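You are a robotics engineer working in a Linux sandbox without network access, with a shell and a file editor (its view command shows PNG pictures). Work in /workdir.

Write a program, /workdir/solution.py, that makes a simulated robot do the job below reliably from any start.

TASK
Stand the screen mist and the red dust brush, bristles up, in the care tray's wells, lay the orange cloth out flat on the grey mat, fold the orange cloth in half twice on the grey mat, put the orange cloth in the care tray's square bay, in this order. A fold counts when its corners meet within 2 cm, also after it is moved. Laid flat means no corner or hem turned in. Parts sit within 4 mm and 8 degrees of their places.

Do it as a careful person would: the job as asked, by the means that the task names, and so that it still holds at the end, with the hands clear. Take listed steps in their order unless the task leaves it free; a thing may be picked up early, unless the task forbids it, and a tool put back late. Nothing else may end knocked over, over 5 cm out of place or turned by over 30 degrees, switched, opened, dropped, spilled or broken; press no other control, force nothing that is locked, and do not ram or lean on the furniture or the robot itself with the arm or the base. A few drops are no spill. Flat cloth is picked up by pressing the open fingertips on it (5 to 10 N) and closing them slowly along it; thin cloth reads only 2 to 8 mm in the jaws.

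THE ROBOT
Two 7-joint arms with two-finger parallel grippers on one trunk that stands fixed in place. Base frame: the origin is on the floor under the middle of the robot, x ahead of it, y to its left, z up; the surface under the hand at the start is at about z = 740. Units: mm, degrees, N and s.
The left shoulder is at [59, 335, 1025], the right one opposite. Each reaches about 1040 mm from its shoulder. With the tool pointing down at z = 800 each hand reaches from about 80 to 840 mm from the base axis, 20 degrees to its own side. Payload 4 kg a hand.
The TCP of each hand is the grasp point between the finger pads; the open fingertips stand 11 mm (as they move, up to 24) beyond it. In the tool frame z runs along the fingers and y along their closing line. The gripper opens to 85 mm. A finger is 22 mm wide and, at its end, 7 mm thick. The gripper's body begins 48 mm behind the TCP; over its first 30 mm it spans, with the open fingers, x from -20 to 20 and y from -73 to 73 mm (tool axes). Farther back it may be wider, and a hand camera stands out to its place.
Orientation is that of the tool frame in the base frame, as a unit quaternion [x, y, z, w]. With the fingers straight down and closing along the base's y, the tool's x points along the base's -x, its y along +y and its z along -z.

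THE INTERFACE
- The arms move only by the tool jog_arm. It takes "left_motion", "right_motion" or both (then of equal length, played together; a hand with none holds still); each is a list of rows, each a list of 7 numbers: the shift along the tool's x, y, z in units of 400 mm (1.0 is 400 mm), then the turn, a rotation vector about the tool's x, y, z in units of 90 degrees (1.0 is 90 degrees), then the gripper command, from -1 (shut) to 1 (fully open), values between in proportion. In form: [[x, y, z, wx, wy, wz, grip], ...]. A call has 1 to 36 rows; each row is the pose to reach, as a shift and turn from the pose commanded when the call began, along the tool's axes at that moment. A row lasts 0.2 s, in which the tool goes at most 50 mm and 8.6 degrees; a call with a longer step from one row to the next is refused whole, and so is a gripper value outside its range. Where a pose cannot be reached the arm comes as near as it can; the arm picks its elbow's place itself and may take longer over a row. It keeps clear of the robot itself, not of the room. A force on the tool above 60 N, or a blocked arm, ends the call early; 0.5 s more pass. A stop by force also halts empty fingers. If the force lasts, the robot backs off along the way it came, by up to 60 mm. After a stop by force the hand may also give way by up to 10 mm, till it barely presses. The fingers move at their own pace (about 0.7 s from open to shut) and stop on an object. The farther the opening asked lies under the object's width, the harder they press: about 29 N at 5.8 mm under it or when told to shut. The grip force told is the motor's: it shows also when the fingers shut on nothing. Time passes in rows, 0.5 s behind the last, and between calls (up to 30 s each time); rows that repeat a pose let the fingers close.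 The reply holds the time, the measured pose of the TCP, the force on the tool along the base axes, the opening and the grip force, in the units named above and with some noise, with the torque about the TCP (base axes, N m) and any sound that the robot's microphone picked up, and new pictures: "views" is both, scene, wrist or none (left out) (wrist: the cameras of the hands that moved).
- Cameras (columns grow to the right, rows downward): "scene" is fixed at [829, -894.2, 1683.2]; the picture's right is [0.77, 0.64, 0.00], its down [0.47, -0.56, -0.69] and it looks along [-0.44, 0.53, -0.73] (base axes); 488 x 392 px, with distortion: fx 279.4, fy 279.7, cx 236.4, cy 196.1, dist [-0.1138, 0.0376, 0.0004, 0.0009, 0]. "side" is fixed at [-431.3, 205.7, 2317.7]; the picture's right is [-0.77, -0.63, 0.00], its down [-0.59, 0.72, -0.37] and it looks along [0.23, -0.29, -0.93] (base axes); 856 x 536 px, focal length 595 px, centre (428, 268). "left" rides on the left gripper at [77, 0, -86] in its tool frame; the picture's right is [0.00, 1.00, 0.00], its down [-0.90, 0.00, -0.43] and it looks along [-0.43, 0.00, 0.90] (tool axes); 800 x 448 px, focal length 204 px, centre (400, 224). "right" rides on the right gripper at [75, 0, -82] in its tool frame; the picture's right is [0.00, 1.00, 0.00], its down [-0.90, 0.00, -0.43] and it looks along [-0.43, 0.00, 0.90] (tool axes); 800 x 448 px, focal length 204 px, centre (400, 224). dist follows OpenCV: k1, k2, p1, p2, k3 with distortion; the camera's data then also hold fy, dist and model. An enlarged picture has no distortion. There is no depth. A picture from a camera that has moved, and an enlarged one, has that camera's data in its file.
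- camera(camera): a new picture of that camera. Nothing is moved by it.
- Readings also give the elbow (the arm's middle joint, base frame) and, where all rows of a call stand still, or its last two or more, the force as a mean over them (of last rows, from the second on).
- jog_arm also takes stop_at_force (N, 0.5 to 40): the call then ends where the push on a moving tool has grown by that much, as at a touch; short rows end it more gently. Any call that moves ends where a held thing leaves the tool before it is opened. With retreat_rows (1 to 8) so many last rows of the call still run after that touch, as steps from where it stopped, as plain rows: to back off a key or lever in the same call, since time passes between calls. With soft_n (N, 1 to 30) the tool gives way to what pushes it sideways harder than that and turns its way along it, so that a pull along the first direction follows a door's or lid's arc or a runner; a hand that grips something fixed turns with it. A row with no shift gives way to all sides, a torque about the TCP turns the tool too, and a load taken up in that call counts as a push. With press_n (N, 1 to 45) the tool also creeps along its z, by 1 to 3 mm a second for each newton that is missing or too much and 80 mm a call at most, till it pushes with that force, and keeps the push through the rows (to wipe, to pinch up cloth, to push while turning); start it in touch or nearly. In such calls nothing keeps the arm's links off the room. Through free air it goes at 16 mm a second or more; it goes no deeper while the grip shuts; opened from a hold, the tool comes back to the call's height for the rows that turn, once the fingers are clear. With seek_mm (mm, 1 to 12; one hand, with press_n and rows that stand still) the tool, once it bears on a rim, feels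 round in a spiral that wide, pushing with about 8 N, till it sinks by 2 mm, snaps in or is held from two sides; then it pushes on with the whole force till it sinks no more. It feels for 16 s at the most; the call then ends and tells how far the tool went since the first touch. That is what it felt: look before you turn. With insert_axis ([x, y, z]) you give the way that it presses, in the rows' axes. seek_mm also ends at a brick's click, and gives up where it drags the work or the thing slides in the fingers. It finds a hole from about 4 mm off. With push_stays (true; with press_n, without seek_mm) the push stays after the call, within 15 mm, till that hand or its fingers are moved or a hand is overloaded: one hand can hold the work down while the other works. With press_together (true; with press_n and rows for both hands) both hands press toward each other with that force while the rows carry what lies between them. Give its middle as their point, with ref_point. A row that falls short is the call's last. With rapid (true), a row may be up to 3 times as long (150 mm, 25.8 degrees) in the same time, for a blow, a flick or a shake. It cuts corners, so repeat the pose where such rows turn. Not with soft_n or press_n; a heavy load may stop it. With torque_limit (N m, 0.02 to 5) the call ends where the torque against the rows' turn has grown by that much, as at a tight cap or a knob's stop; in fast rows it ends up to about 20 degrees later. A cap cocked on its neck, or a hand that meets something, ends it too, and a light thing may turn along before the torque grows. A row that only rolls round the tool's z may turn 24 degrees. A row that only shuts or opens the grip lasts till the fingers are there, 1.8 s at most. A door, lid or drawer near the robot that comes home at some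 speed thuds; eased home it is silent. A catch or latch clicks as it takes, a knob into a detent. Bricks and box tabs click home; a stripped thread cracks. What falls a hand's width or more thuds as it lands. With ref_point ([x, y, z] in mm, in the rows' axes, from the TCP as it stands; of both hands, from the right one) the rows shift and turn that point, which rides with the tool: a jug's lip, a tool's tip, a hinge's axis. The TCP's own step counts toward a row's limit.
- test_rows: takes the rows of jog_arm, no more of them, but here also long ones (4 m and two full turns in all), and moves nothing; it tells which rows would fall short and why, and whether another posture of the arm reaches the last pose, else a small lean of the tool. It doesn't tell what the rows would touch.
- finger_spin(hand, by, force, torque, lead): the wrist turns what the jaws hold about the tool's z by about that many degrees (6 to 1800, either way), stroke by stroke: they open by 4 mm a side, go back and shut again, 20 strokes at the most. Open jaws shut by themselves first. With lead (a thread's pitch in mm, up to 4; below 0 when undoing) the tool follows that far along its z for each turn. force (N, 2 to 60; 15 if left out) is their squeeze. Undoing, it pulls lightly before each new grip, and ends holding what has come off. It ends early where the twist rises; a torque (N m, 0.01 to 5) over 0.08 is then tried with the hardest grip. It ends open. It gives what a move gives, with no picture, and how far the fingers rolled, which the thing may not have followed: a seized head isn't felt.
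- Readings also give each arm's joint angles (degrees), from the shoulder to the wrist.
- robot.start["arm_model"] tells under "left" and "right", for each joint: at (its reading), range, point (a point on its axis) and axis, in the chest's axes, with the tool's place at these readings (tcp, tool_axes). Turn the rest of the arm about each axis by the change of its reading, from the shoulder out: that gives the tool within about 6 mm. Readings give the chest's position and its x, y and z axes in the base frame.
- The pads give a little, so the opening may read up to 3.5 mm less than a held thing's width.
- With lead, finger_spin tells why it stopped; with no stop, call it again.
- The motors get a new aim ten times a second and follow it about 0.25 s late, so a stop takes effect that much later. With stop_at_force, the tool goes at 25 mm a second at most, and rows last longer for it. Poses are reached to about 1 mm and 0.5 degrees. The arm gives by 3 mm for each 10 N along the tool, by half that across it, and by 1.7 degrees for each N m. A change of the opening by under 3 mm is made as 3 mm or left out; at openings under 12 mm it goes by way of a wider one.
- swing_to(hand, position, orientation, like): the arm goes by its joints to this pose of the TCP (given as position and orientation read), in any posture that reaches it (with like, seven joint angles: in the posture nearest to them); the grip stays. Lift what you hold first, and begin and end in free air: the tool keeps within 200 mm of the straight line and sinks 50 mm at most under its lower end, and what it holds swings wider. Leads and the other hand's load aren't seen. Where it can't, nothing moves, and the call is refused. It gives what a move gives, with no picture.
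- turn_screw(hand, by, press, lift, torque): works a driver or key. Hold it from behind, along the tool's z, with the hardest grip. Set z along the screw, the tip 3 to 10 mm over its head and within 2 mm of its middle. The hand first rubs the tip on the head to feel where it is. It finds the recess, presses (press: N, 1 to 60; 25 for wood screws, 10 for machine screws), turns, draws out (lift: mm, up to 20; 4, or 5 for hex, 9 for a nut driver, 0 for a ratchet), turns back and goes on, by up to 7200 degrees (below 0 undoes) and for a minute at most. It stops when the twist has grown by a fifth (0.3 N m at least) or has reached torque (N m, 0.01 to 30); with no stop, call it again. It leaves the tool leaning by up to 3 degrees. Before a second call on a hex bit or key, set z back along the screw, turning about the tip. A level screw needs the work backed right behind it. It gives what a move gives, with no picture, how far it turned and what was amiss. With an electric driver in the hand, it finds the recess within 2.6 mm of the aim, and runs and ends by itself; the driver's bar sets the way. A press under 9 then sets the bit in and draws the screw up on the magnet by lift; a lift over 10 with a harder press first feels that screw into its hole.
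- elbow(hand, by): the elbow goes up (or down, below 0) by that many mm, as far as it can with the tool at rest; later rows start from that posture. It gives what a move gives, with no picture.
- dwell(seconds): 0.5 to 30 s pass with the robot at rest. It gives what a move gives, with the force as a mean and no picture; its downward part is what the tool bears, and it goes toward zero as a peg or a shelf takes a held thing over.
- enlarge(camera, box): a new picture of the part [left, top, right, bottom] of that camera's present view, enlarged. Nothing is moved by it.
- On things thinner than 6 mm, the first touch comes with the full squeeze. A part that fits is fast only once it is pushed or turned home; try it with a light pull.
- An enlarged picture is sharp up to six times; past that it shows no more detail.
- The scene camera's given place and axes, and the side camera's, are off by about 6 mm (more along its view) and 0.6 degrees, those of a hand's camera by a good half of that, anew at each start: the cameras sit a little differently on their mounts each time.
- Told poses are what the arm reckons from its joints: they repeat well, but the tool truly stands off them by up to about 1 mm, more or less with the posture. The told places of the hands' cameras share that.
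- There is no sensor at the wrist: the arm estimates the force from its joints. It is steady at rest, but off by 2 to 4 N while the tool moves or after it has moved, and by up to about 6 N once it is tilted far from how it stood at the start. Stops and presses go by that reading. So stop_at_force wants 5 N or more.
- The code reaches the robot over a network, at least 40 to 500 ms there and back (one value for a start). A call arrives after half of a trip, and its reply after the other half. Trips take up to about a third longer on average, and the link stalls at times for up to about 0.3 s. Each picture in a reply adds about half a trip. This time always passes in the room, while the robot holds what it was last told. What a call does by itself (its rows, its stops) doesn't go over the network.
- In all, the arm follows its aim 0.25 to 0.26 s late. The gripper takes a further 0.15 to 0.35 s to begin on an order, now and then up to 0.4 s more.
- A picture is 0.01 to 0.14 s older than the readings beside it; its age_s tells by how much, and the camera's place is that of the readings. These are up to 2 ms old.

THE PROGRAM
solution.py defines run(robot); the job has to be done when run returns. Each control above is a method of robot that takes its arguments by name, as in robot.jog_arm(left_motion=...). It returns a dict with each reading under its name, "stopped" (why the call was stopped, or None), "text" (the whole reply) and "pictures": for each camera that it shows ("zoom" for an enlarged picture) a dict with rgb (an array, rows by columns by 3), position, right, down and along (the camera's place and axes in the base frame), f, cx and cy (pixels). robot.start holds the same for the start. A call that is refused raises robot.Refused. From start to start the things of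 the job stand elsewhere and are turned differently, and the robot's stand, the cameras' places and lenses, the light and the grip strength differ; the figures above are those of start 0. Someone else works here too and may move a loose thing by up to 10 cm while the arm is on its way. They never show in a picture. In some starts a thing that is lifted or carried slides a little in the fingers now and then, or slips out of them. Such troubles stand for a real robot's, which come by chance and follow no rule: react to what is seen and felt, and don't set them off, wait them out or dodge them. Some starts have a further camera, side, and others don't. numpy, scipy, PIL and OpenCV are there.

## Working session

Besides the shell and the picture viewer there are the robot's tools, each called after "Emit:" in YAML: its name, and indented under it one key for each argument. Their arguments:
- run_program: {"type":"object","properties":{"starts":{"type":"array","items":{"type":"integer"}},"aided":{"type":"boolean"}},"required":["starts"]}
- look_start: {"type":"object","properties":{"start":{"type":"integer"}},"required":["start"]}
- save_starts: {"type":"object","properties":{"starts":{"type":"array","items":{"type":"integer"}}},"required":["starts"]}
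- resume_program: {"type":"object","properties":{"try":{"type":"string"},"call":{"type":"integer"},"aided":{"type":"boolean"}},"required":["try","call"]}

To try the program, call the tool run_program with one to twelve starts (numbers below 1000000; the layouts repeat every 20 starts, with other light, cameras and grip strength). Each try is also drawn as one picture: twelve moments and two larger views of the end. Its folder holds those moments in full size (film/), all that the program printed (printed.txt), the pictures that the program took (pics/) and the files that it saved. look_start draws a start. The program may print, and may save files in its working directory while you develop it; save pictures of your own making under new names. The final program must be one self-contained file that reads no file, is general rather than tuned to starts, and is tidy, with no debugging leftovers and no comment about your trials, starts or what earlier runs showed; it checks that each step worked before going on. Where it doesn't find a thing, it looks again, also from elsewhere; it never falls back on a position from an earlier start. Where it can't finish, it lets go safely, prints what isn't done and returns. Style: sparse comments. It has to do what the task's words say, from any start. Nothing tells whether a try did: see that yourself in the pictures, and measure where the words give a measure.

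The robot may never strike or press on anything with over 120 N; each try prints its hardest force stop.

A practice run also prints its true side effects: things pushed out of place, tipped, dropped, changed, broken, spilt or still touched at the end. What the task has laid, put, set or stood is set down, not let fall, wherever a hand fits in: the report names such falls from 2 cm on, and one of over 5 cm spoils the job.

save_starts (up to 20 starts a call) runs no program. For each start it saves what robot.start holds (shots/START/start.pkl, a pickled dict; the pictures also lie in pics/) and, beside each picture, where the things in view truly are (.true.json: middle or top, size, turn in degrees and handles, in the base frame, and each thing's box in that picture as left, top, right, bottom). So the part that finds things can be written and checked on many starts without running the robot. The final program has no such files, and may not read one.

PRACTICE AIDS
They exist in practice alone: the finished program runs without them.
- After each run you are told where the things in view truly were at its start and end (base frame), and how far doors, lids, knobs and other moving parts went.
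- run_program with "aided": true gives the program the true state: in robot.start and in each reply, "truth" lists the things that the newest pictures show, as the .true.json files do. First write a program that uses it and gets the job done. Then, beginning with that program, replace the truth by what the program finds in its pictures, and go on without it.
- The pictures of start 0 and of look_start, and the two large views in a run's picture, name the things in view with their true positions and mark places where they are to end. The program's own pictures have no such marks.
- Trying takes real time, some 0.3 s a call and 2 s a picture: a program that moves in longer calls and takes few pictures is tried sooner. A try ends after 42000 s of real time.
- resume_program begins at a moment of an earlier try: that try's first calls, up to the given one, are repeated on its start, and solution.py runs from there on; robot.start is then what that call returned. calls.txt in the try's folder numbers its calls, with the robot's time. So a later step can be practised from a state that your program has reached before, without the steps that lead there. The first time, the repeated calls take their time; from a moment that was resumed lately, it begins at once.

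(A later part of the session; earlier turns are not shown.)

```bash
cd /workdir && ls && wc -l src/*.py && cat src/const.py && cat src/cloth.py
```

```text
__pycache__
build.sh
feat.py
kv.py
lib.py
mkresume.py
mock.py
mont.py
pics
runs
shots
solution.py
src
start0
story.py
summ.py
tmp
  173 src/base.py
   78 src/bench.py
  347 src/cloth.py
   11 src/const.py
   49 src/dev.py
   22 src/exp1.py
   12 src/exp2.py
   19 src/exp3.py
   17 src/exp4.py
   32 src/exp5.py
   58 src/exp6.py
   65 src/exp7.py
   74 src/exp8.py
    6 src/guard.py
   17 src/resume.py
   75 src/rig.py
   87 src/shape.py
    7 src/t.py
  135 src/vis.py
 1284 total


BENCH_Z = 740.0
MAT_HALF = vec(190, 200)


class GiveUp(Exception):
    pass


SPAN, OVERLAP, PRESS, RATE, PULL, ROUNDS = 60.0, 3.0, 8, 6, 18, 7


class Slipped(Exception):
    pass


def tip_length(opening):
    """How far the fingertips stand beyond the TCP."""
    return np.sqrt(57 ** 2 - (opening / 2 - 6) ** 2) - 33


def to_tip(tilt, opening=0.0):
    """From the TCP to the lowest edge of the fingertips."""
    x, _, z = turn_of(tilt).as_matrix().T
    return z * tip_length(opening) - x * 11 * np.clip(x[2] * 10, -1, 1)


class Pinch:
    """The fingers start span apart along out; the outer one does its share of gathering the cloth."""

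    def __init__(self, middle, out, span, share=0.5):
        self.start, self.out, self.span, self.share = np.array(middle[:2], float), unit(out), span, share
        self.end = self.middle(0)

    @classmethod
    def at_hem(cls, outer, inward, span):
        """The outer fingertip stands on outer, and the inner one stays where it is."""
        return cls(outer + unit(inward) * (span / 2 + 3.5), -inward, span, 1.0)

    @classmethod
    def along_leg(cls, corner, leg, span):
        return cls.at_hem(corner.tip + corner.legs[leg] * OVERLAP + corner.legs[1 - leg] * 9, corner.legs[leg], span)

    @classmethod
    def at_corner(cls, corner, span):
        return [cls.at_hem(corner.tip + corner.inward * (OVERLAP + 4), corner.inward, span),
                cls.along_leg(corner, 0, span), cls.along_leg(corner, 1, span)]

    @classmethod
    def along_hem(cls, corner, leg, reach, span):
        hem = corner.hems[leg]
        reach = int(min(len(hem) - 1, max(reach, span + 12)))
        way = unit(hem[reach] - hem[max(reach - int(span), 0)])
        return cls.at_hem(hem[reach] - way * (span + 7) + normal(way) * (10 - 20 * leg), way, span)

    def middle(self, opening):
        return self.start - self.out * (self.span - opening) * (self.share - 0.5)

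    def footprint(self):
        return self.start + np.linspace(-0.55, 0.4, 20)[:, None] * self.span * self.out


class Hands(Eyes):
    """Pinches, carries and lets go of cloth."""

    def __init__(self, robot):
        super().__init__(robot)
        self.grips = {}

    def pinch_tilt(self, h, pinch):
        """Both fingertips level, closing along the pinch and pitched as the reach needs; None if that is too far."""
        away = heading(pinch.start - self.arms[h].shoulder[:2])
        yaw = away + wrap(heading(pinch.out) + 90 - away, 180)
        if abs(yaw - away) > 55:
            yaw = wrap(yaw + 90 * SIDE[h]) - 90 * SIDE[h]
        for pitch in np.arange(0, 37, 2.0):
            tips = (at(pinch.start, self.z + 50), at(pinch.end, self.z + 25))
            if all(self.arms[h].slack(tip - to_tip((yaw, pitch)), (yaw, pitch)) > 9 for tip in tips):
                return vec(yaw, pitch, 0)
        return None

    def best_pinch(self, h, sight, pinches):
        """The pinch on the smoothest cloth that the hand reaches well, or None."""
        tilts = [self.pinch_tilt(h, k) for k in pinches]
        costs = [(sight.roughness(k.footprint()) + tilt[1] / 15 + 0.15 * i, i)
                 for i, (k, tilt) in enumerate(zip(pinches, tilts)) if tilt is not None]
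        return pinches[min(costs)[1]] if costs else None

    def pinch(self, pinches, clear=50, press=None):
        """Presses the open fingertips on the cloth and closes them along it; tells whether all hands hold it."""
        press = press or PRESS
        tilts = {h: self.pinch_tilt(h, k) for h, k in pinches.items()}

        def pose(h, height):
            k = pinches[h]
            return at(k.start, self.z + height) - to_tip(tilts[h], k.span), tilts[h], k.span

        def over(h):
            p = pose(h, max(clear, 90))[0]
            return p, self.reachable(h, p, *tilts[h][:2], spare=5), pinches[h].span

        if not (self.run({h: [over(h), pose(h, 50)] for h in pinches})
                and self.run({h: [pose(h, 18), pose(h, 4)] for h in pinches}, step=25)):
            self.rise(pinches)
            return False
        self.run({h: [(None,)] for h in pinches}, hold=3, press_n=press)
        count = int(max(k.span for k in pinches.values()) / RATE)
        self.run({h: [(self.pos(h) + at(k.middle(w) - k.start, 0), None, w)
                      for w in np.linspace(k.span, 0, count + 1)[1:]] for h, k in pinches.items()},
                 hold=3, press_n=press)
        for h, k in pinches.items():
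            self.grips[h] = (k, heading(k.out) - tilts[h][0])
        self.run({h: [(self.pos(h) + UP * 20,)] for h in pinches}, step=10, hold=1)
        if all(self.holds(h) for h in pinches):
            return True
        self.run({h: [(self.pos(h) - UP * (self.tip(h)[2] - self.z - 3),)] for h in pinches}, step=10)
        self.unpinch(pinches)
        return False

    def holds(self, h):
        return self.width(h) > 0.6

    def tip(self, h):
        return self.pos(h) + to_tip(self.tilt(h))

    def rise(self, hands, height=120):
        paths = {}
        for h in hands:
            p = at(self.pos(h), max(self.pos(h)[2], self.z + height))
            paths[h] = [(p, self.lean_to_reach(h, p, self.tilt(h)))]
        self.run(paths)

    def tip_pose(self, h, u, v, height, yaw, pitch=0.0):
        """The pose that has the shut fingertips over this place of the mat."""
        tip = at(self.mat.world(u, v), self.z + height)
        tilt = self.reachable(h, tip + UP * 24, yaw, pitch)
        return tip - to_tip(tilt), tilt

    def lifted(self, h, height):
        tip = at(self.tip(h), self.z + height)
        tilt = self.lean_to_reach(h, tip + UP * 24, self.tilt(h))
        return tip - to_tip(tilt), tilt

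    def carry(self, paths, step=40, hold=0):
        if not self.run(paths, step=step, hold=hold) or not all(self.holds(h) for h in paths):
            raise Slipped

    def outward(self, h):
        return at(toward(self.tilt(h)[0] + self.grips[h][1]), 0)

    def unpinch(self, hands, pull=0.0):
        """Presses the pleat down and draws it open again, as the pinch in reverse."""
        self.run({h: [(None,)] for h in hands}, hold=3, press_n=5)
        paths = {}
        for h in hands:
            k, out = self.grips[h][0], self.outward(h)
            paths[h] = [(self.pos(h) + out * w * (k.share - 0.5), None, w) for w in np.linspace(0, k.span + 5, 10)[1:]]
            paths[h] += [(paths[h][-1][0] + out * s,) for s in np.arange(6, pull + 1, 6)]
            del self.grips[h]
        self.run(paths, hold=1, press_n=5)
        self.run({h: [(self.pos(h) + UP * 30,)] for h in hands}, step=15)

    def let_go(self, hands):
        """Opens the hands where they are, low over the bench, and lifts them off."""
        self.run({h: [(None, None, 50)] for h in hands}, hold=3)
        self.rise(hands)
        for h in hands:
            self.grips.pop(h, None)

    def recover(self):
        """After a slip, trails what still hangs from the hands onto the mat and lets go."""
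        held = [h for h in self.grips if self.holds(h)]
        free = [h for h in HANDS if h not in held]
        if free:
            self.rise(free, 200)
            self.run({h: [(*self.rest_pose(h), 85)] for h in free})
        if held:
            paths = {}
            for h in held:
                u, v = self.mat.local(self.tip(h))
                drop = self.tip(h)[2] - self.z
                u = np.clip(u + np.sign(-u) * drop * 0.7, -120, 100) if len(held) > 1 else np.clip(u, -100, 60)
                v = np.clip(v + (len(held) == 1) * SIDE[h] * drop * 0.7, -220, 160)
                paths[h] = [self.tip_pose(h, u, v, 14, self.tilt(h)[0])]
            self.run(paths, step=32)
            self.let_go(held)
        self.grips = {}

    def look(self):
        """Shows the cloth to the cameras of the hands that are free."""
        hands = [h for h in HANDS if h not in self.grips]
        paths = {}
        for h in hands:
            p = at(self.mat.world(-90, 165 * SIDE[h] - (25 if len(hands) > 1 else 105 * SIDE[h])), self.z + 320)
            low = at(self.pos(h), max(self.pos(h)[2], self.z + 130))
            paths[h] = [(low, self.lean_to_reach(h, low, self.tilt(h))), (p, self.reachable(h, p, self.mat.angle, 8), 85)]
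        self.run(paths, hold=1)
        area = lift_to(Frame(self.mat.world(-15, -90), self.mat.angle, (225, 340)).corners(), self.z)
        chart = Chart(self.mat.world(0, -90), vec(300, 440), self.z + 1)
        return Sight([self.picture(h, area) for h in hands], chart, [self.tip(h) for h in self.grips])


class Cloth(Hands):

    def lay_away(self, hang):
        """Lifts the cloth between both hands and lays it down away from the robot, so that its near side trails."""
        across = self.tip("left")[:2] - self.tip("right")[:2]
        width, turn = norm(across), wrap(self.mat.angle + 90 - heading(across))
        shift = min(0.0, 125 - width / 2)
        yaws = {h: np.clip(wrap(self.tilt(h)[0] + turn), -60, 60) for h in HANDS}

        def poses(*places):
            return {h: [self.tip_pose(h, u, shift + SIDE[h] * width / 2, z, yaws[h], 8) for u, z in places] for h in HANDS}

        lift = {h: [self.lifted(h, 170)] for h in HANDS}
        high = poses((-90, hang + 50), (-160, hang + 45))
        self.carry({h: lift[h] + high[h] for h in HANDS}, hold=2)
        self.carry(poses((-130, hang), (85, 50), (125, 14)), step=32)

    def trail(self):
        """Hangs the cloth from the right hand and trails it across the mat."""
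        lane, yaw = np.clip(600 - self.mat.middle[0], -100, -40), np.clip(self.tilt("right")[0], -45, 60)
        aside = at(self.mat.world(-120, 400), self.z + 360)
        self.carry_right([self.lifted("right", 200)] + [self.tip_pose("right", lane, v, z, yaw) for v, z in ((40, 420), (170, 410))], aside)
        self.carry({"right": [self.tip_pose("right", lane, v, z, yaw)
                              for v, z in ((120, 350), (-135, 80), (-205, 18), (-235, 9))]}, step=32)

    def carry_right(self, path, aside):
        self.run({"right": path, "left": [(aside, self.reachable("left", aside, 0))]}, step=40, hold=2)
        if not self.holds("right"):
            raise Slipped

    def second_grip(self, sight, span):
        """While the right hand holds a corner: a pinch at a neighbouring corner (True), or else on a far hem."""
        held = self.tip("right")[:2]
        for corner in sight.free:
            if 170 < norm(corner.tip - held) < 300 and corner.leg_to(held)[1] < 24:
                pinch = self.best_pinch("left", sight, Pinch.at_corner(corner, span))
                if pinch:
                    return pinch, True
        for corner in sight.corners:
            if corner.doubt < 1.6 and norm(corner.tip - held) > 290:
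                for leg in np.argsort([-len(hem) for hem in corner.hems]):
                    pinch = Pinch.along_hem(corner, leg, min(len(corner.hems[leg]) - 45, 105), span)
                    if self.pinch_tilt("left", pinch) is not None:
                        return pinch, False
        return None, False

    def open_up(self, sight, extra):
        """From one corner to two neighbouring ones that lie free."""
        for corner in sight.corners:
            span = 46 + extra if corner.doubt > 0.5 or min(map(len, corner.hems)) < 70 else SPAN + extra
            pinch = self.best_pinch("right", sight, Pinch.at_corner(corner, min(span, 80)))
            if pinch:
                break
        else:
            raise GiveUp("the cloth lies out of reach")
        self.go("left", *self.rest_pose("left"))
        if not self.pinch({"right": pinch}):
            return False
        self.trail()
        misses = 0
        for _ in range(5):
            sight = self.look()
            pinch, neighbour = self.second_grip(sight, min(SPAN + 10 * misses, 80))
            if sight.pairs() or not pinch or misses > 2:
                break
            if not self.pinch({"left": pinch}):
                misses += 1
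                continue
            self.lay_away(265 if neighbour else 245)
            if neighbour:
                break
            self.let_go(["left"])
        self.let_go(list(self.grips))
        return True

    def turn_out(self, sight, span):
        """Takes a free hem in both hands and lays the cloth out by it; None if there is no such hem."""
        options = [{h: Pinch.at_corner(c, span) for h, c in zip(HANDS, pair)} for pair in sight.pairs()]
        for corner in sight.free:
            for leg, hem in enumerate(corner.hems):
                if len(hem) > 215:
                    way = unit(hem[-12] - hem[-50])
                    ends = [Pinch.at_corner(corner, span)[::2 - leg],
                            [Pinch.at_hem(hem[-22] + normal(way) * (4 - 8 * leg), normal(way) * (1 - 2 * leg), span)]]
                    options.append(dict(zip(HANDS, ends if corner.tip[1] > hem[-1][1] else ends[::-1])))
        for option in options:
            pinches = {h: self.best_pinch(h, sight, option[h]) for h in HANDS}
            if all(pinches.values()) and pinches["left"].end[1] - pinches["right"].end[1] > 130:
                if not self.pinch(pinches):
                    return False
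                self.lay_away(265)
                self.let_go(HANDS)
                return True
        return None

    def lay_flat(self, sight, span):
        """Takes the near hem in both hands and lays the cloth flat toward the robot; None if that hem is not free."""
        for left, right in sight.pairs():
            pinches = {h: Pinch.along_leg(c, 1 - c.leg_to(other.tip)[0], span)
                       for h, c, other in (("left", left, right), ("right", right, left))}
            if all(k.out @ self.mat.axes[0] < -0.6 and self.pinch_tilt(h, k) is not None for h, k in pinches.items()):
                break
        else:
            return None
        if not self.pinch(pinches):
            return False
        side = norm(left.tip - right.tip)
        width = norm(pinches["left"].end - pinches["right"].end)
        end = self.centre() - side / 2 + span + 8 + PULL
        yaws = {h: self.mat.angle + 90 * np.sign(self.tilt(h)[0]) for h in HANDS}

        def poses(*places):
            return {h: [self.tip_pose(h, u, SIDE[h] * width / 2, z, yaws[h]) for u, z in places] for h in HANDS}

        hang = side - span
        lift = {h: [self.lifted(h, 110)] for h in HANDS}
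        high = poses((-20, hang + 50), (end + hang + 60, hang + 35))
        self.carry({h: lift[h] + high[h] for h in HANDS}, hold=2)
        self.carry(poses((end + hang + 30, hang - 5), (end + 40, 55), (end - 12, 34), (end - 4, 14), (end, 3)), step=28)
        self.unpinch(HANDS, PULL)
        return True

    def centre(self):
        """Where along the mat the cloth's middle is to lie: nearer to the robot on a far mat."""
        return float(np.clip(650 - self.mat.middle[0], -25, 0))

    def flat(self, sight):
        """The square that the cloth covers if it lies flat on the mat with nothing turned in, else None."""
        square = Frame.around(sight.line, self.mat.angle)
        if len(sight.free) < 4 or self.mat.outside(sight.line).max() > 0:
            return None
        tips = np.array([corner.tip for corner in sight.free])
        gaps = [np.linalg.norm(tips - p, axis=1).min() for p in square.corners()]
        if square.half.min() > 120 and np.ptp(square.half) < 7 and max(gaps) < 16 and sight.area > 3.76 * square.half.prod():
            return square
        return None

    def spread(self):
        misses = 0
        for _ in range(ROUNDS):
            sight = self.look()
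            square = self.flat(sight)
            if square:
                return square
            try:
                span = min(SPAN + 8 * misses, 82)
                done = self.lay_flat(sight, span)
                if done is None:
                    done = self.turn_out(sight, span)
                if done is None:
                    done = self.open_up(sight, 8 * misses)
                misses = 0 if done else misses + 1
            except Slipped:
                self.recover()
        raise GiveUp("the cloth does not lie flat")
```

```bash
cd /workdir && cat src/base.py src/rig.py
```

```text
import cv2
import numpy as np
from scipy import ndimage, optimize
from scipy.spatial.transform import Rotation

HANDS = ("left", "right")
SIDE = {"left": 1.0, "right": -1.0}
UP = np.array([0.0, 0.0, 1.0])


def vec(*a):
    return np.array(a, float)


def norm(v):
    return float(np.linalg.norm(v))


def unit(v):
    return np.asarray(v, float) / max(norm(v), 1e-9)


def at(xy, z):
    return vec(xy[0], xy[1], z)


def heading(v):
    return float(np.degrees(np.arctan2(v[1], v[0])))


def toward(angle):
    return vec(np.cos(np.radians(angle)), np.sin(np.radians(angle)))


def wrap(angle, period=360.0):
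    return (angle + period / 2) % period - period / 2


def turn_of(tilt):
    """Tool rotation for (yaw, pitch, roll); all zero is fingers down with the camera on the far side."""
    yaw, pitch, roll = (tuple(tilt) + (0.0, 0.0))[:3]
    return Rotation.from_euler("ZXY", [yaw, roll, -pitch], degrees=True) * Rotation.from_euler("x", np.pi)


def tilt_of(rotation):
    yaw, roll, pitch = (rotation * Rotation.from_euler("x", np.pi)).as_euler("ZXY", degrees=True)
    return vec(yaw, -pitch, roll)


class Arm:
    """Kinematics of one arm, from the model that the robot gives."""

    def __init__(self, start, hand):
        model = start["arm_model"][hand]
        chest, axes = np.array(start["chest position"]), np.array(start["chest axes"])
        self.zero = np.array(model["at"])
        self.range = np.array(model["range"])
        self.points = np.array(model["point"]) @ axes + chest
        self.axes = np.array(model["axis"]) @ axes
        self.tcp = np.array(model["tcp"]) @ axes + chest
        self.tool = (np.array(model["tool_axes"]) @ axes).T
        self.shoulder = self.points[1]
        self.length = norm(self.points[3] - self.points[1]) + norm(self.points[5] - self.points[3])
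        self.hand_length = norm(self.tcp - self.points[5])
        self.home = vec(0, 25, 0, 90, 0, 65, 0)

    def forward(self, joints):
        p, tool = self.tcp, self.tool
        turns = Rotation.from_rotvec(self.axes * (joints - self.zero)[:, None], degrees=True).as_matrix()
        for point, turn in zip(self.points[::-1], turns[::-1]):
            p, tool = point + turn @ (p - point), turn @ tool
        return p, tool

    def posture(self, p, tilt):
        """Joint angles near the home posture for a pose, and the miss in mm."""
        goal = turn_of(tilt).as_matrix()

        def miss(q):
            tcp, tool = self.forward(q)
            return np.r_[tcp - p, 200 * (tool - goal).ravel(), 0.02 * (q - self.home)]

        fit = optimize.least_squares(miss, self.home, bounds=(self.range[:, 0] + 2, self.range[:, 1] - 2), max_nfev=40)
        return fit.x, norm(fit.fun[:12])

    def slack(self, p, tilt):
        """How much farther the arm could stretch at this pose."""
        return self.length - norm(p - turn_of(tilt).apply([0, 0, self.hand_length]) - self.shoulder)


class Rig:
    """Moves the hands to poses in the base frame and keeps the newest readings."""

    def __init__(self, robot):
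        self.robot = robot
        self.now = dict(robot.start)
        self.arms = {h: Arm(robot.start, h) for h in HANDS}
        self.opening = {h: 0.0 if self.now[h + "_grip_force"] > 5 else min(85.0, self.width(h)) for h in HANDS}

    def call(self, name, **kw):
        reply = getattr(self.robot, name)(**kw)
        self.now.update(reply)
        return reply

    def pos(self, h):
        return np.array(self.now[h + "_position"], float)

    def rot(self, h):
        return Rotation.from_quat(self.now[h + "_orientation"])

    def tilt(self, h):
        return tilt_of(self.rot(h))

    def width(self, h):
        return self.now[h + "_grip_width"]

    def force(self, h):
        return np.array(self.now[h + "_contact_force"], float)

    def swing(self, h, p, tilt):
        joints, _ = self.arms[h].posture(p, tilt)
        try:
            self.call("swing_to", hand=h, position=p.tolist(), orientation=turn_of(tilt).as_quat().tolist(),
                      like=joints.tolist())
        except self.robot.Refused:
            return False
        return norm(self.pos(h) - p) < 20

    def plan(self, paths, step, turn):
        """Cuts paths of (position, tilt, opening) into rows that the hands play together; None keeps a value."""
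        last = {h: (self.pos(h), self.tilt(h), self.opening[h]) for h in paths}
        out = {h: [] for h in paths}
        for i in range(max(len(path) for path in paths.values())):
            goal, count = {}, 1
            for h, path in paths.items():
                p, tilt, w = (tuple(path[min(i, len(path) - 1)]) + (None, None))[:3]
                p = last[h][0] if p is None else p
                tilt = last[h][1] if tilt is None else np.r_[tilt, 0, 0][:3]
                goal[h] = (p, tilt, last[h][2] if w is None else w)
                change = np.abs(tilt - last[h][1])
                count = max(count, norm(p - last[h][0]) / step, (np.hypot(*change[:2]) + change[2]) / turn)
            shares = np.linspace(0, 1, int(np.ceil(count)) + 1)[1:]
            for h in paths:
                (p0, t0, _), (p1, t1, w) = last[h], goal[h]
                out[h] += [(p0 + (p1 - p0) * s, t0 + (t1 - t0) * s, w) for s in shares]
            last = goal
        return out

    def run(self, paths, step=48.0, turn=8.2, hold=0, **kw):
        """Plays the paths; tells whether every hand got to the end of its own."""
        plan = {h: rows + rows[-1:] * hold for h, rows in self.plan(paths, step, turn).items()}
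        for i in range(0, len(next(iter(plan.values()))), 36):
            motions = {}
            for h, rows in plan.items():
                p0, back = self.pos(h), self.rot(h).inv()
                motions[h + "_motion"] = [np.r_[back.apply(p - p0) / 400,
                                                (back * turn_of(tilt)).as_rotvec(degrees=True) / 90,
                                                np.clip(w / 42.5 - 1, -1, 1)].tolist()
                                          for p, tilt, w in rows[i:i + 36]]
            try:
                reply = self.call("jog_arm", **motions, **kw)
            except self.robot.Refused:
                return False
            arrived = not reply["stopped"]
            for h, rows in plan.items():
                p, tilt, self.opening[h] = rows[i:i + 36][-1]
                off = np.degrees((self.rot(h).inv() * turn_of(tilt)).magnitude())
                arrived &= "press_n" in kw or (norm(self.pos(h) - p) < 8 and off < 4)
            if not arrived:
                return False
        return True

    def go(self, h, p=None, tilt=None, w=None, **kw):
        return self.run({h: [(p, tilt, w)]}, **kw)


class Eyes(Rig):
    """The rig with its hand cameras, calibrated on the mat."""

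    def __init__(self, robot):
        super().__init__(robot)
        self.fixes = {h: np.zeros(6) for h in HANDS}
        self.z = BENCH_Z
        self.mat = None

    def raw_picture(self, h):
        return self.call("camera", camera=h)["pictures"][h]

    def picture(self, h, points=None):
        """A picture of the hand's camera, enlarged to the points if there are any."""
        if points is None:
            return remounted(self.raw_picture(h), self.fixes[h])
        first = self.robot.start["pictures"][h]
        carry = self.rot(h) * Rotation.from_quat(self.robot.start[h + "_orientation"]).inv()
        camera = dict(first, **{k: carry.apply(np.array(first[k])) for k in ("right", "down", "along")})
        camera["position"] = self.pos(h) + carry.apply(first["position"] - self.robot.start[h + "_position"])
        uv, size = project(camera, points), np.array(first["rgb"].shape[1::-1])
        low = np.clip(uv.min(0), 0, size - 40)
        box = np.r_[low, np.clip(uv.max(0), low + 40, size)].astype(int).tolist()
        return remounted(self.call("enlarge", camera=h, box=box)["pictures"]["zoom"], self.fixes[h])

    def rest_pose(self, h):
        return vec(470, 260 * SIDE[h], 1070), (0, 12)

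    def lean_to_reach(self, h, p, tilt, spare=18.0):
        """The tilt, leaned away from the shoulder just enough to reach p without folding the wrist too far."""
        arm = self.arms[h]
        away = toward(heading(p - arm.shoulder))
        for extra in np.arange(0, 75, 2.0):
            turn = Rotation.from_rotvec(at((away[1], -away[0]), 0) * extra, degrees=True) * turn_of(tilt)
            fingers = turn.apply([0, 0, 1])
            wrist = p - fingers * arm.hand_length - arm.shoulder
            rise = np.degrees(np.arcsin(wrist[2] / norm(wrist)))
            bend = np.degrees(np.arccos(min(1.0, norm(wrist) / arm.length))) * 1.15
            lean = np.degrees(np.arctan2(fingers[:2] @ away, -fingers[2]))
            if arm.length - norm(wrist) > spare and rise - bend - lean < 15:
                break
        leaned = tilt_of(turn)
        leaned[0] = tilt[0] + wrap(leaned[0] - tilt[0])
        return leaned

    def reachable(self, h, p, yaw, pitch=0.0, spare=18.0):
        return self.lean_to_reach(h, p, (yaw, pitch, 0), spare)

    def survey(self):
        """Brings both arms to their working posture, finds the mat and calibrates the cameras on it."""
        for h in HANDS:
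            p, tilt = self.rest_pose(h)
            if not self.swing(h, p, tilt):
                self.go(h, p, self.tilt(h))
                self.swing(h, p + vec(40, 60 * SIDE[h], 40), tilt)
        views = []
        for shift in (vec(0, 0, 0), vec(130, 0, 30), vec(30, 200, 60), vec(30, -200, 60)):
            self.run({h: [(self.rest_pose(h)[0] + shift, (0, 12), 85)] for h in HANDS})
            views += [(h, self.raw_picture(h)) for h in HANDS]
            self.mat = find_mat([pic for _, pic in views], self.z)
            if self.mat:
                break
        else:
            raise GiveUp("the grey mat was not found")
        for back, out, height, yaw, pitch in ((40, 200, 210, -70, 5), (90, 190, 190, 0, 35), (90, 150, 240, 60, 0)):
            paths = {}
            for h in HANDS:
                p = at(self.mat.world(-back, out * SIDE[h]), self.z + height)
                p[0] = max(p[0], 420 + 2 * pitch)
                paths[h] = [(p, self.reachable(h, p, yaw * SIDE[h], pitch))]
            self.run(paths, hold=1)
            views += [(h, self.raw_picture(h)) for h in HANDS]
        self.mat, self.z, self.fixes = fit_mounts(views, self.mat, self.z)
```

```bash
cd /workdir && cat src/vis.py src/shape.py
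```

```text
def project(pic, points):
    d = np.asarray(points, float) - pic["position"]
    depth = np.maximum(d @ pic["along"], 1e-3)
    x, y = (d @ pic["right"]) / depth, (d @ pic["down"]) / depth
    if pic.get("dist") is not None:
        k1, k2, p1, p2, k3 = pic["dist"]
        r2 = np.minimum(x * x + y * y, 6.0)
        grow = 1 + r2 * (k1 + r2 * (k2 + r2 * k3))
        x, y = x * grow + 2 * p1 * x * y + p2 * (r2 + 2 * x * x), y * grow + 2 * p2 * x * y + p1 * (r2 + 2 * y * y)
    return np.stack([pic["cx"] + pic["f"] * x, pic["cy"] + pic.get("fy", pic["f"]) * y], -1)


def lift_to(xy, z):
    xy = np.asarray(xy, float)
    return np.concatenate([xy, np.broadcast_to(z, xy.shape[:-1])[..., None]], -1)


def sample(pic, image, points):
    """The image's values where the points show; NaN outside the picture."""
    uv = project(pic, points) - 0.5
    return ndimage.map_coordinates(image, [uv[..., 1], uv[..., 0]], order=1, cval=np.nan)


def remounted(pic, fix):
    """The picture with its camera shifted (mm) and turned (degrees) along its own axes."""
    axes = np.array([pic["right"], pic["down"], pic["along"]])
    right, down, along = Rotation.from_rotvec(fix[3:], degrees=True).as_matrix().T @ axes
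    return dict(pic, position=pic["position"] + fix[:3] @ axes, right=right, down=down, along=along)


def channels(rgb, blur=0.7):
    return np.moveaxis(cv2.GaussianBlur(rgb.astype(np.float32), (0, 0), blur), -1, 0)


def warmth(rgb, blur=0.7):
    """Below zero on the green bench, near zero on grey, above zero on orange and red."""
    r, g, _ = channels(rgb, blur)
    return (r - g) / (r + g + 8)


def green(rgb):
    r, g, b = channels(rgb)
    return (g - r > 0.14 * (r + g + 8)) & (g > b)


def grey(rgb):
    r, g, b = channels(rgb)
    return (np.abs(r - g) < 0.1 * (r + g)) & (np.abs(b - g) < 0.16 * (b + g)) & (g > 48)


def orange(rgb):
    r, g, b = channels(rgb)
    return (r - g > 0.04 * (r + g + 8)) & (r - b > 0.24 * (r + b + 8)) & (g > 0.28 * r)


def disc(radius):
    size = 2 * int(round(radius)) + 1
    return cv2.getStructuringElement(cv2.MORPH_ELLIPSE, (size, size))


def morph(mask, how, radius):
    return cv2.morphologyEx(mask.astype(np.uint8), how, disc(radius)) > 0


def largest(mask):
    labels, count = ndimage.label(mask)
    return labels == 1 + np.argmax(np.bincount(labels.ravel())[1:]) if count else mask


def hull_of(mask):
    out = np.zeros(mask.shape, np.uint8)
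    if mask.any():
        cv2.fillConvexPoly(out, cv2.convexHull(cv2.findNonZero(mask.astype(np.uint8))), 1)
    return out > 0


class Chart:
    """A grid on a level; rows run along x, columns along y."""

    def __init__(self, middle, half, z, cell=1.0):
        self.cell, self.z = cell, z
        self.origin = np.asarray(middle[:2], float) - half
        self.shape = tuple((2 * np.asarray(half) / cell).astype(int) + 1)
        self.xy = self.origin + np.moveaxis(np.indices(self.shape), 0, -1) * cell

    def draw(self, pic, image=None, z=None):
        uv = project(pic, lift_to(self.xy, self.z if z is None else z)).clip(-9, 9999).astype(np.float32) - 0.5
        return cv2.remap(pic["rgb"] if image is None else image, uv[..., 0], uv[..., 1], cv2.INTER_LINEAR)

    def mask(self, pic, test, z=None):
        return self.draw(pic, test(pic["rgb"]).astype(np.float32), z) > 0.5

    def read(self, image, xy):
        cells = np.moveaxis((np.asarray(xy, float) - self.origin) / self.cell, -1, 0)
        return ndimage.map_coordinates(image.astype(np.float32), cells.reshape(2, -1), order=1).reshape(cells.shape[1:])

    def outline(self, mask):
        """The border of the mask as points 1 mm apart, counterclockwise."""
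        found, _ = cv2.findContours(mask.astype(np.uint8), cv2.RETR_EXTERNAL, cv2.CHAIN_APPROX_NONE)
        line = self.origin + max(found, key=len)[:, 0, ::-1] * self.cell
        if cv2.contourArea(line.astype(np.float32), True) < 0:
            line = line[::-1]
        line = ndimage.gaussian_filter1d(line, 1.0 / self.cell, axis=0, mode="wrap")
        line = np.vstack([line, line[:1]])
        run = np.r_[0, np.cumsum(np.linalg.norm(np.diff(line, axis=0), axis=1))]
        return np.stack([np.interp(np.arange(0, run[-1]), run, line[:, k]) for k in (0, 1)], 1)


class Frame:
    """A place and heading on the bench, with half a length and half a width."""

    def __init__(self, middle, angle, half=(0.0, 0.0)):
        self.middle, self.angle, self.half = np.array(middle[:2], float), float(angle), np.array(half, float)
        self.axes = np.array([toward(angle), toward(angle + 90)])

    @classmethod
    def around(cls, points, near=0.0):
        box = cv2.boxPoints(cv2.minAreaRect(np.asarray(points, np.float32))).astype(float)
        frame = cls(box.mean(0), near + wrap(heading(box[1] - box[0]) - near, 90))
        frame.half = np.abs(frame.local(box)).mean(0)
        return frame

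    def world(self, *uv):
        return self.middle + np.asarray(uv[0] if len(uv) == 1 else uv, float) @ self.axes

    def local(self, xy):
        return (np.asarray(xy, float)[..., :2] - self.middle) @ self.axes.T

    def outside(self, xy):
        return (np.abs(self.local(xy)) - self.half).max(-1)

    def corners(self, margin=0.0):
        return self.world(np.array([[-1, -1], [1, -1], [1, 1], [-1, 1]]) * (self.half + margin))


def normal(v):
    return np.stack([-v[..., 1], v[..., 0]], -1)


def angle_from(u, v):
    """Counterclockwise, from 0 to 360."""
    return np.degrees(np.arctan2((normal(u) * v).sum(-1), (u * v).sum(-1))) % 360


def line_through(points):
    """Middle and direction of the line through the points, from first to last, and their largest miss."""
    middle = points.mean(0)
    way = np.linalg.svd(points - middle, full_matrices=False)[2][0]
    way *= np.sign(way @ (points[-1] - points[0]))
    return middle, way, float(np.abs((points - middle) @ normal(way)).max())


def crossing(p, u, q, v):
    return p + u * ((q - p) @ normal(v)) / (u @ normal(v))


class Corner:
    """A point of the outline with its two legs; doubt stays under 1 for a corner of the cloth that lies flat and free."""

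    def __init__(self, sight, index):
        legs = [line_through(sight.walk(index, way, 5, 28)) for way in (1, -1)]
        self.legs = [leg[1] for leg in legs]
        self.inward = unit(self.legs[0] + self.legs[1])
        angle = float(angle_from(*self.legs))
        self.tip = crossing(*legs[0][:2], *legs[1][:2]) if 50 < angle < 130 else sight.line[index]
        grid = np.array([(a, b) for a in range(4, 27, 2) for b in range(4, 27, 2) if a + b < 36])
        blunt = np.linalg.norm(sight.line - self.tip, axis=1).min()
        self.doubt = norm([(angle - 90) / 12, blunt / 8, max(leg[2] for leg in legs) / 4,
                           sight.roughness(self.tip + grid @ np.array(self.legs))])
        self.hems = [sight.hem(index, way) for way in (1, -1)]

    def leg_to(self, xy):
        """Which leg points toward xy, and by how many degrees it misses."""
        off = [abs(wrap(heading(xy[:2] - self.tip) - heading(leg))) for leg in self.legs]
        return int(np.argmin(off)), min(off)


class Sight:
    """The cloth as the pictures show it: its outline on the bench and its corners."""

    def __init__(self, pics, chart, hidden=()):
        self.chart = chart
        self.mask = largest(morph(np.all([chart.mask(pic, orange) for pic in pics], 0), cv2.MORPH_OPEN, 1))
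        self.area = self.mask.sum() * chart.cell ** 2
        if self.area < 2000:
            raise GiveUp("the orange cloth was not found")
        self.line = chart.outline(self.mask)
        self.shades = []
        for pic in pics:
            r, g, b = channels(chart.draw(pic), 1.3)
            hue = (r - b) / (r + b + 8)
            self.shades.append((np.log(r + g + 8), hue - np.median(hue[self.mask])))
        bend = angle_from(np.roll(self.line, -20, 0) - self.line, np.roll(self.line, 20, 0) - self.line)
        peaks = np.flatnonzero((bend == ndimage.minimum_filter1d(bend, 31, mode="wrap")) & (bend < 155))
        corners = [Corner(self, i) for i in peaks if all(norm(self.line[i] - p[:2]) > 90 for p in hidden)]
        self.corners = sorted(corners, key=lambda corner: corner.doubt)
        self.free = [corner for corner in self.corners if corner.doubt < 1.15]

    def walk(self, index, way, first, last):
        return self.line[(index + way * np.arange(first, last)) % len(self.line)]

    def roughness(self, points):
        """How unevenly the cloth is shaded at the points, in the best of the pictures."""
        seen = [[self.chart.read(image, points) for image in shade] for shade in self.shades]
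        return min(norm([light.std() / 0.09, hue.std() / 0.04, hue.mean() / 0.15]) for light, hue in seen)

    def hem(self, index, way):
        """The outline from the index on, up to its first kink."""
        line = self.walk(index, way, 0, 340)
        steps = line[14:] - line[:-14]
        kinks = np.flatnonzero(np.abs(wrap(angle_from(steps[4:-18], steps[22:]))) > 24)
        return line[:kinks[0] + 26] if len(kinks) else line

    def pairs(self):
        """Free corners a side's length apart that face each other, the one on the robot's left first."""
        found = [(a, b) for a in self.free for b in self.free
                 if a.tip[1] > b.tip[1] and 235 < norm(a.tip - b.tip) < 335
                 and max(a.leg_to(b.tip)[1], b.leg_to(a.tip)[1]) < 25
                 and a.leg_to(b.tip)[0] != b.leg_to(a.tip)[0]]
        return sorted(found, key=lambda pair: pair[0].tip[0] + pair[1].tip[0])
```

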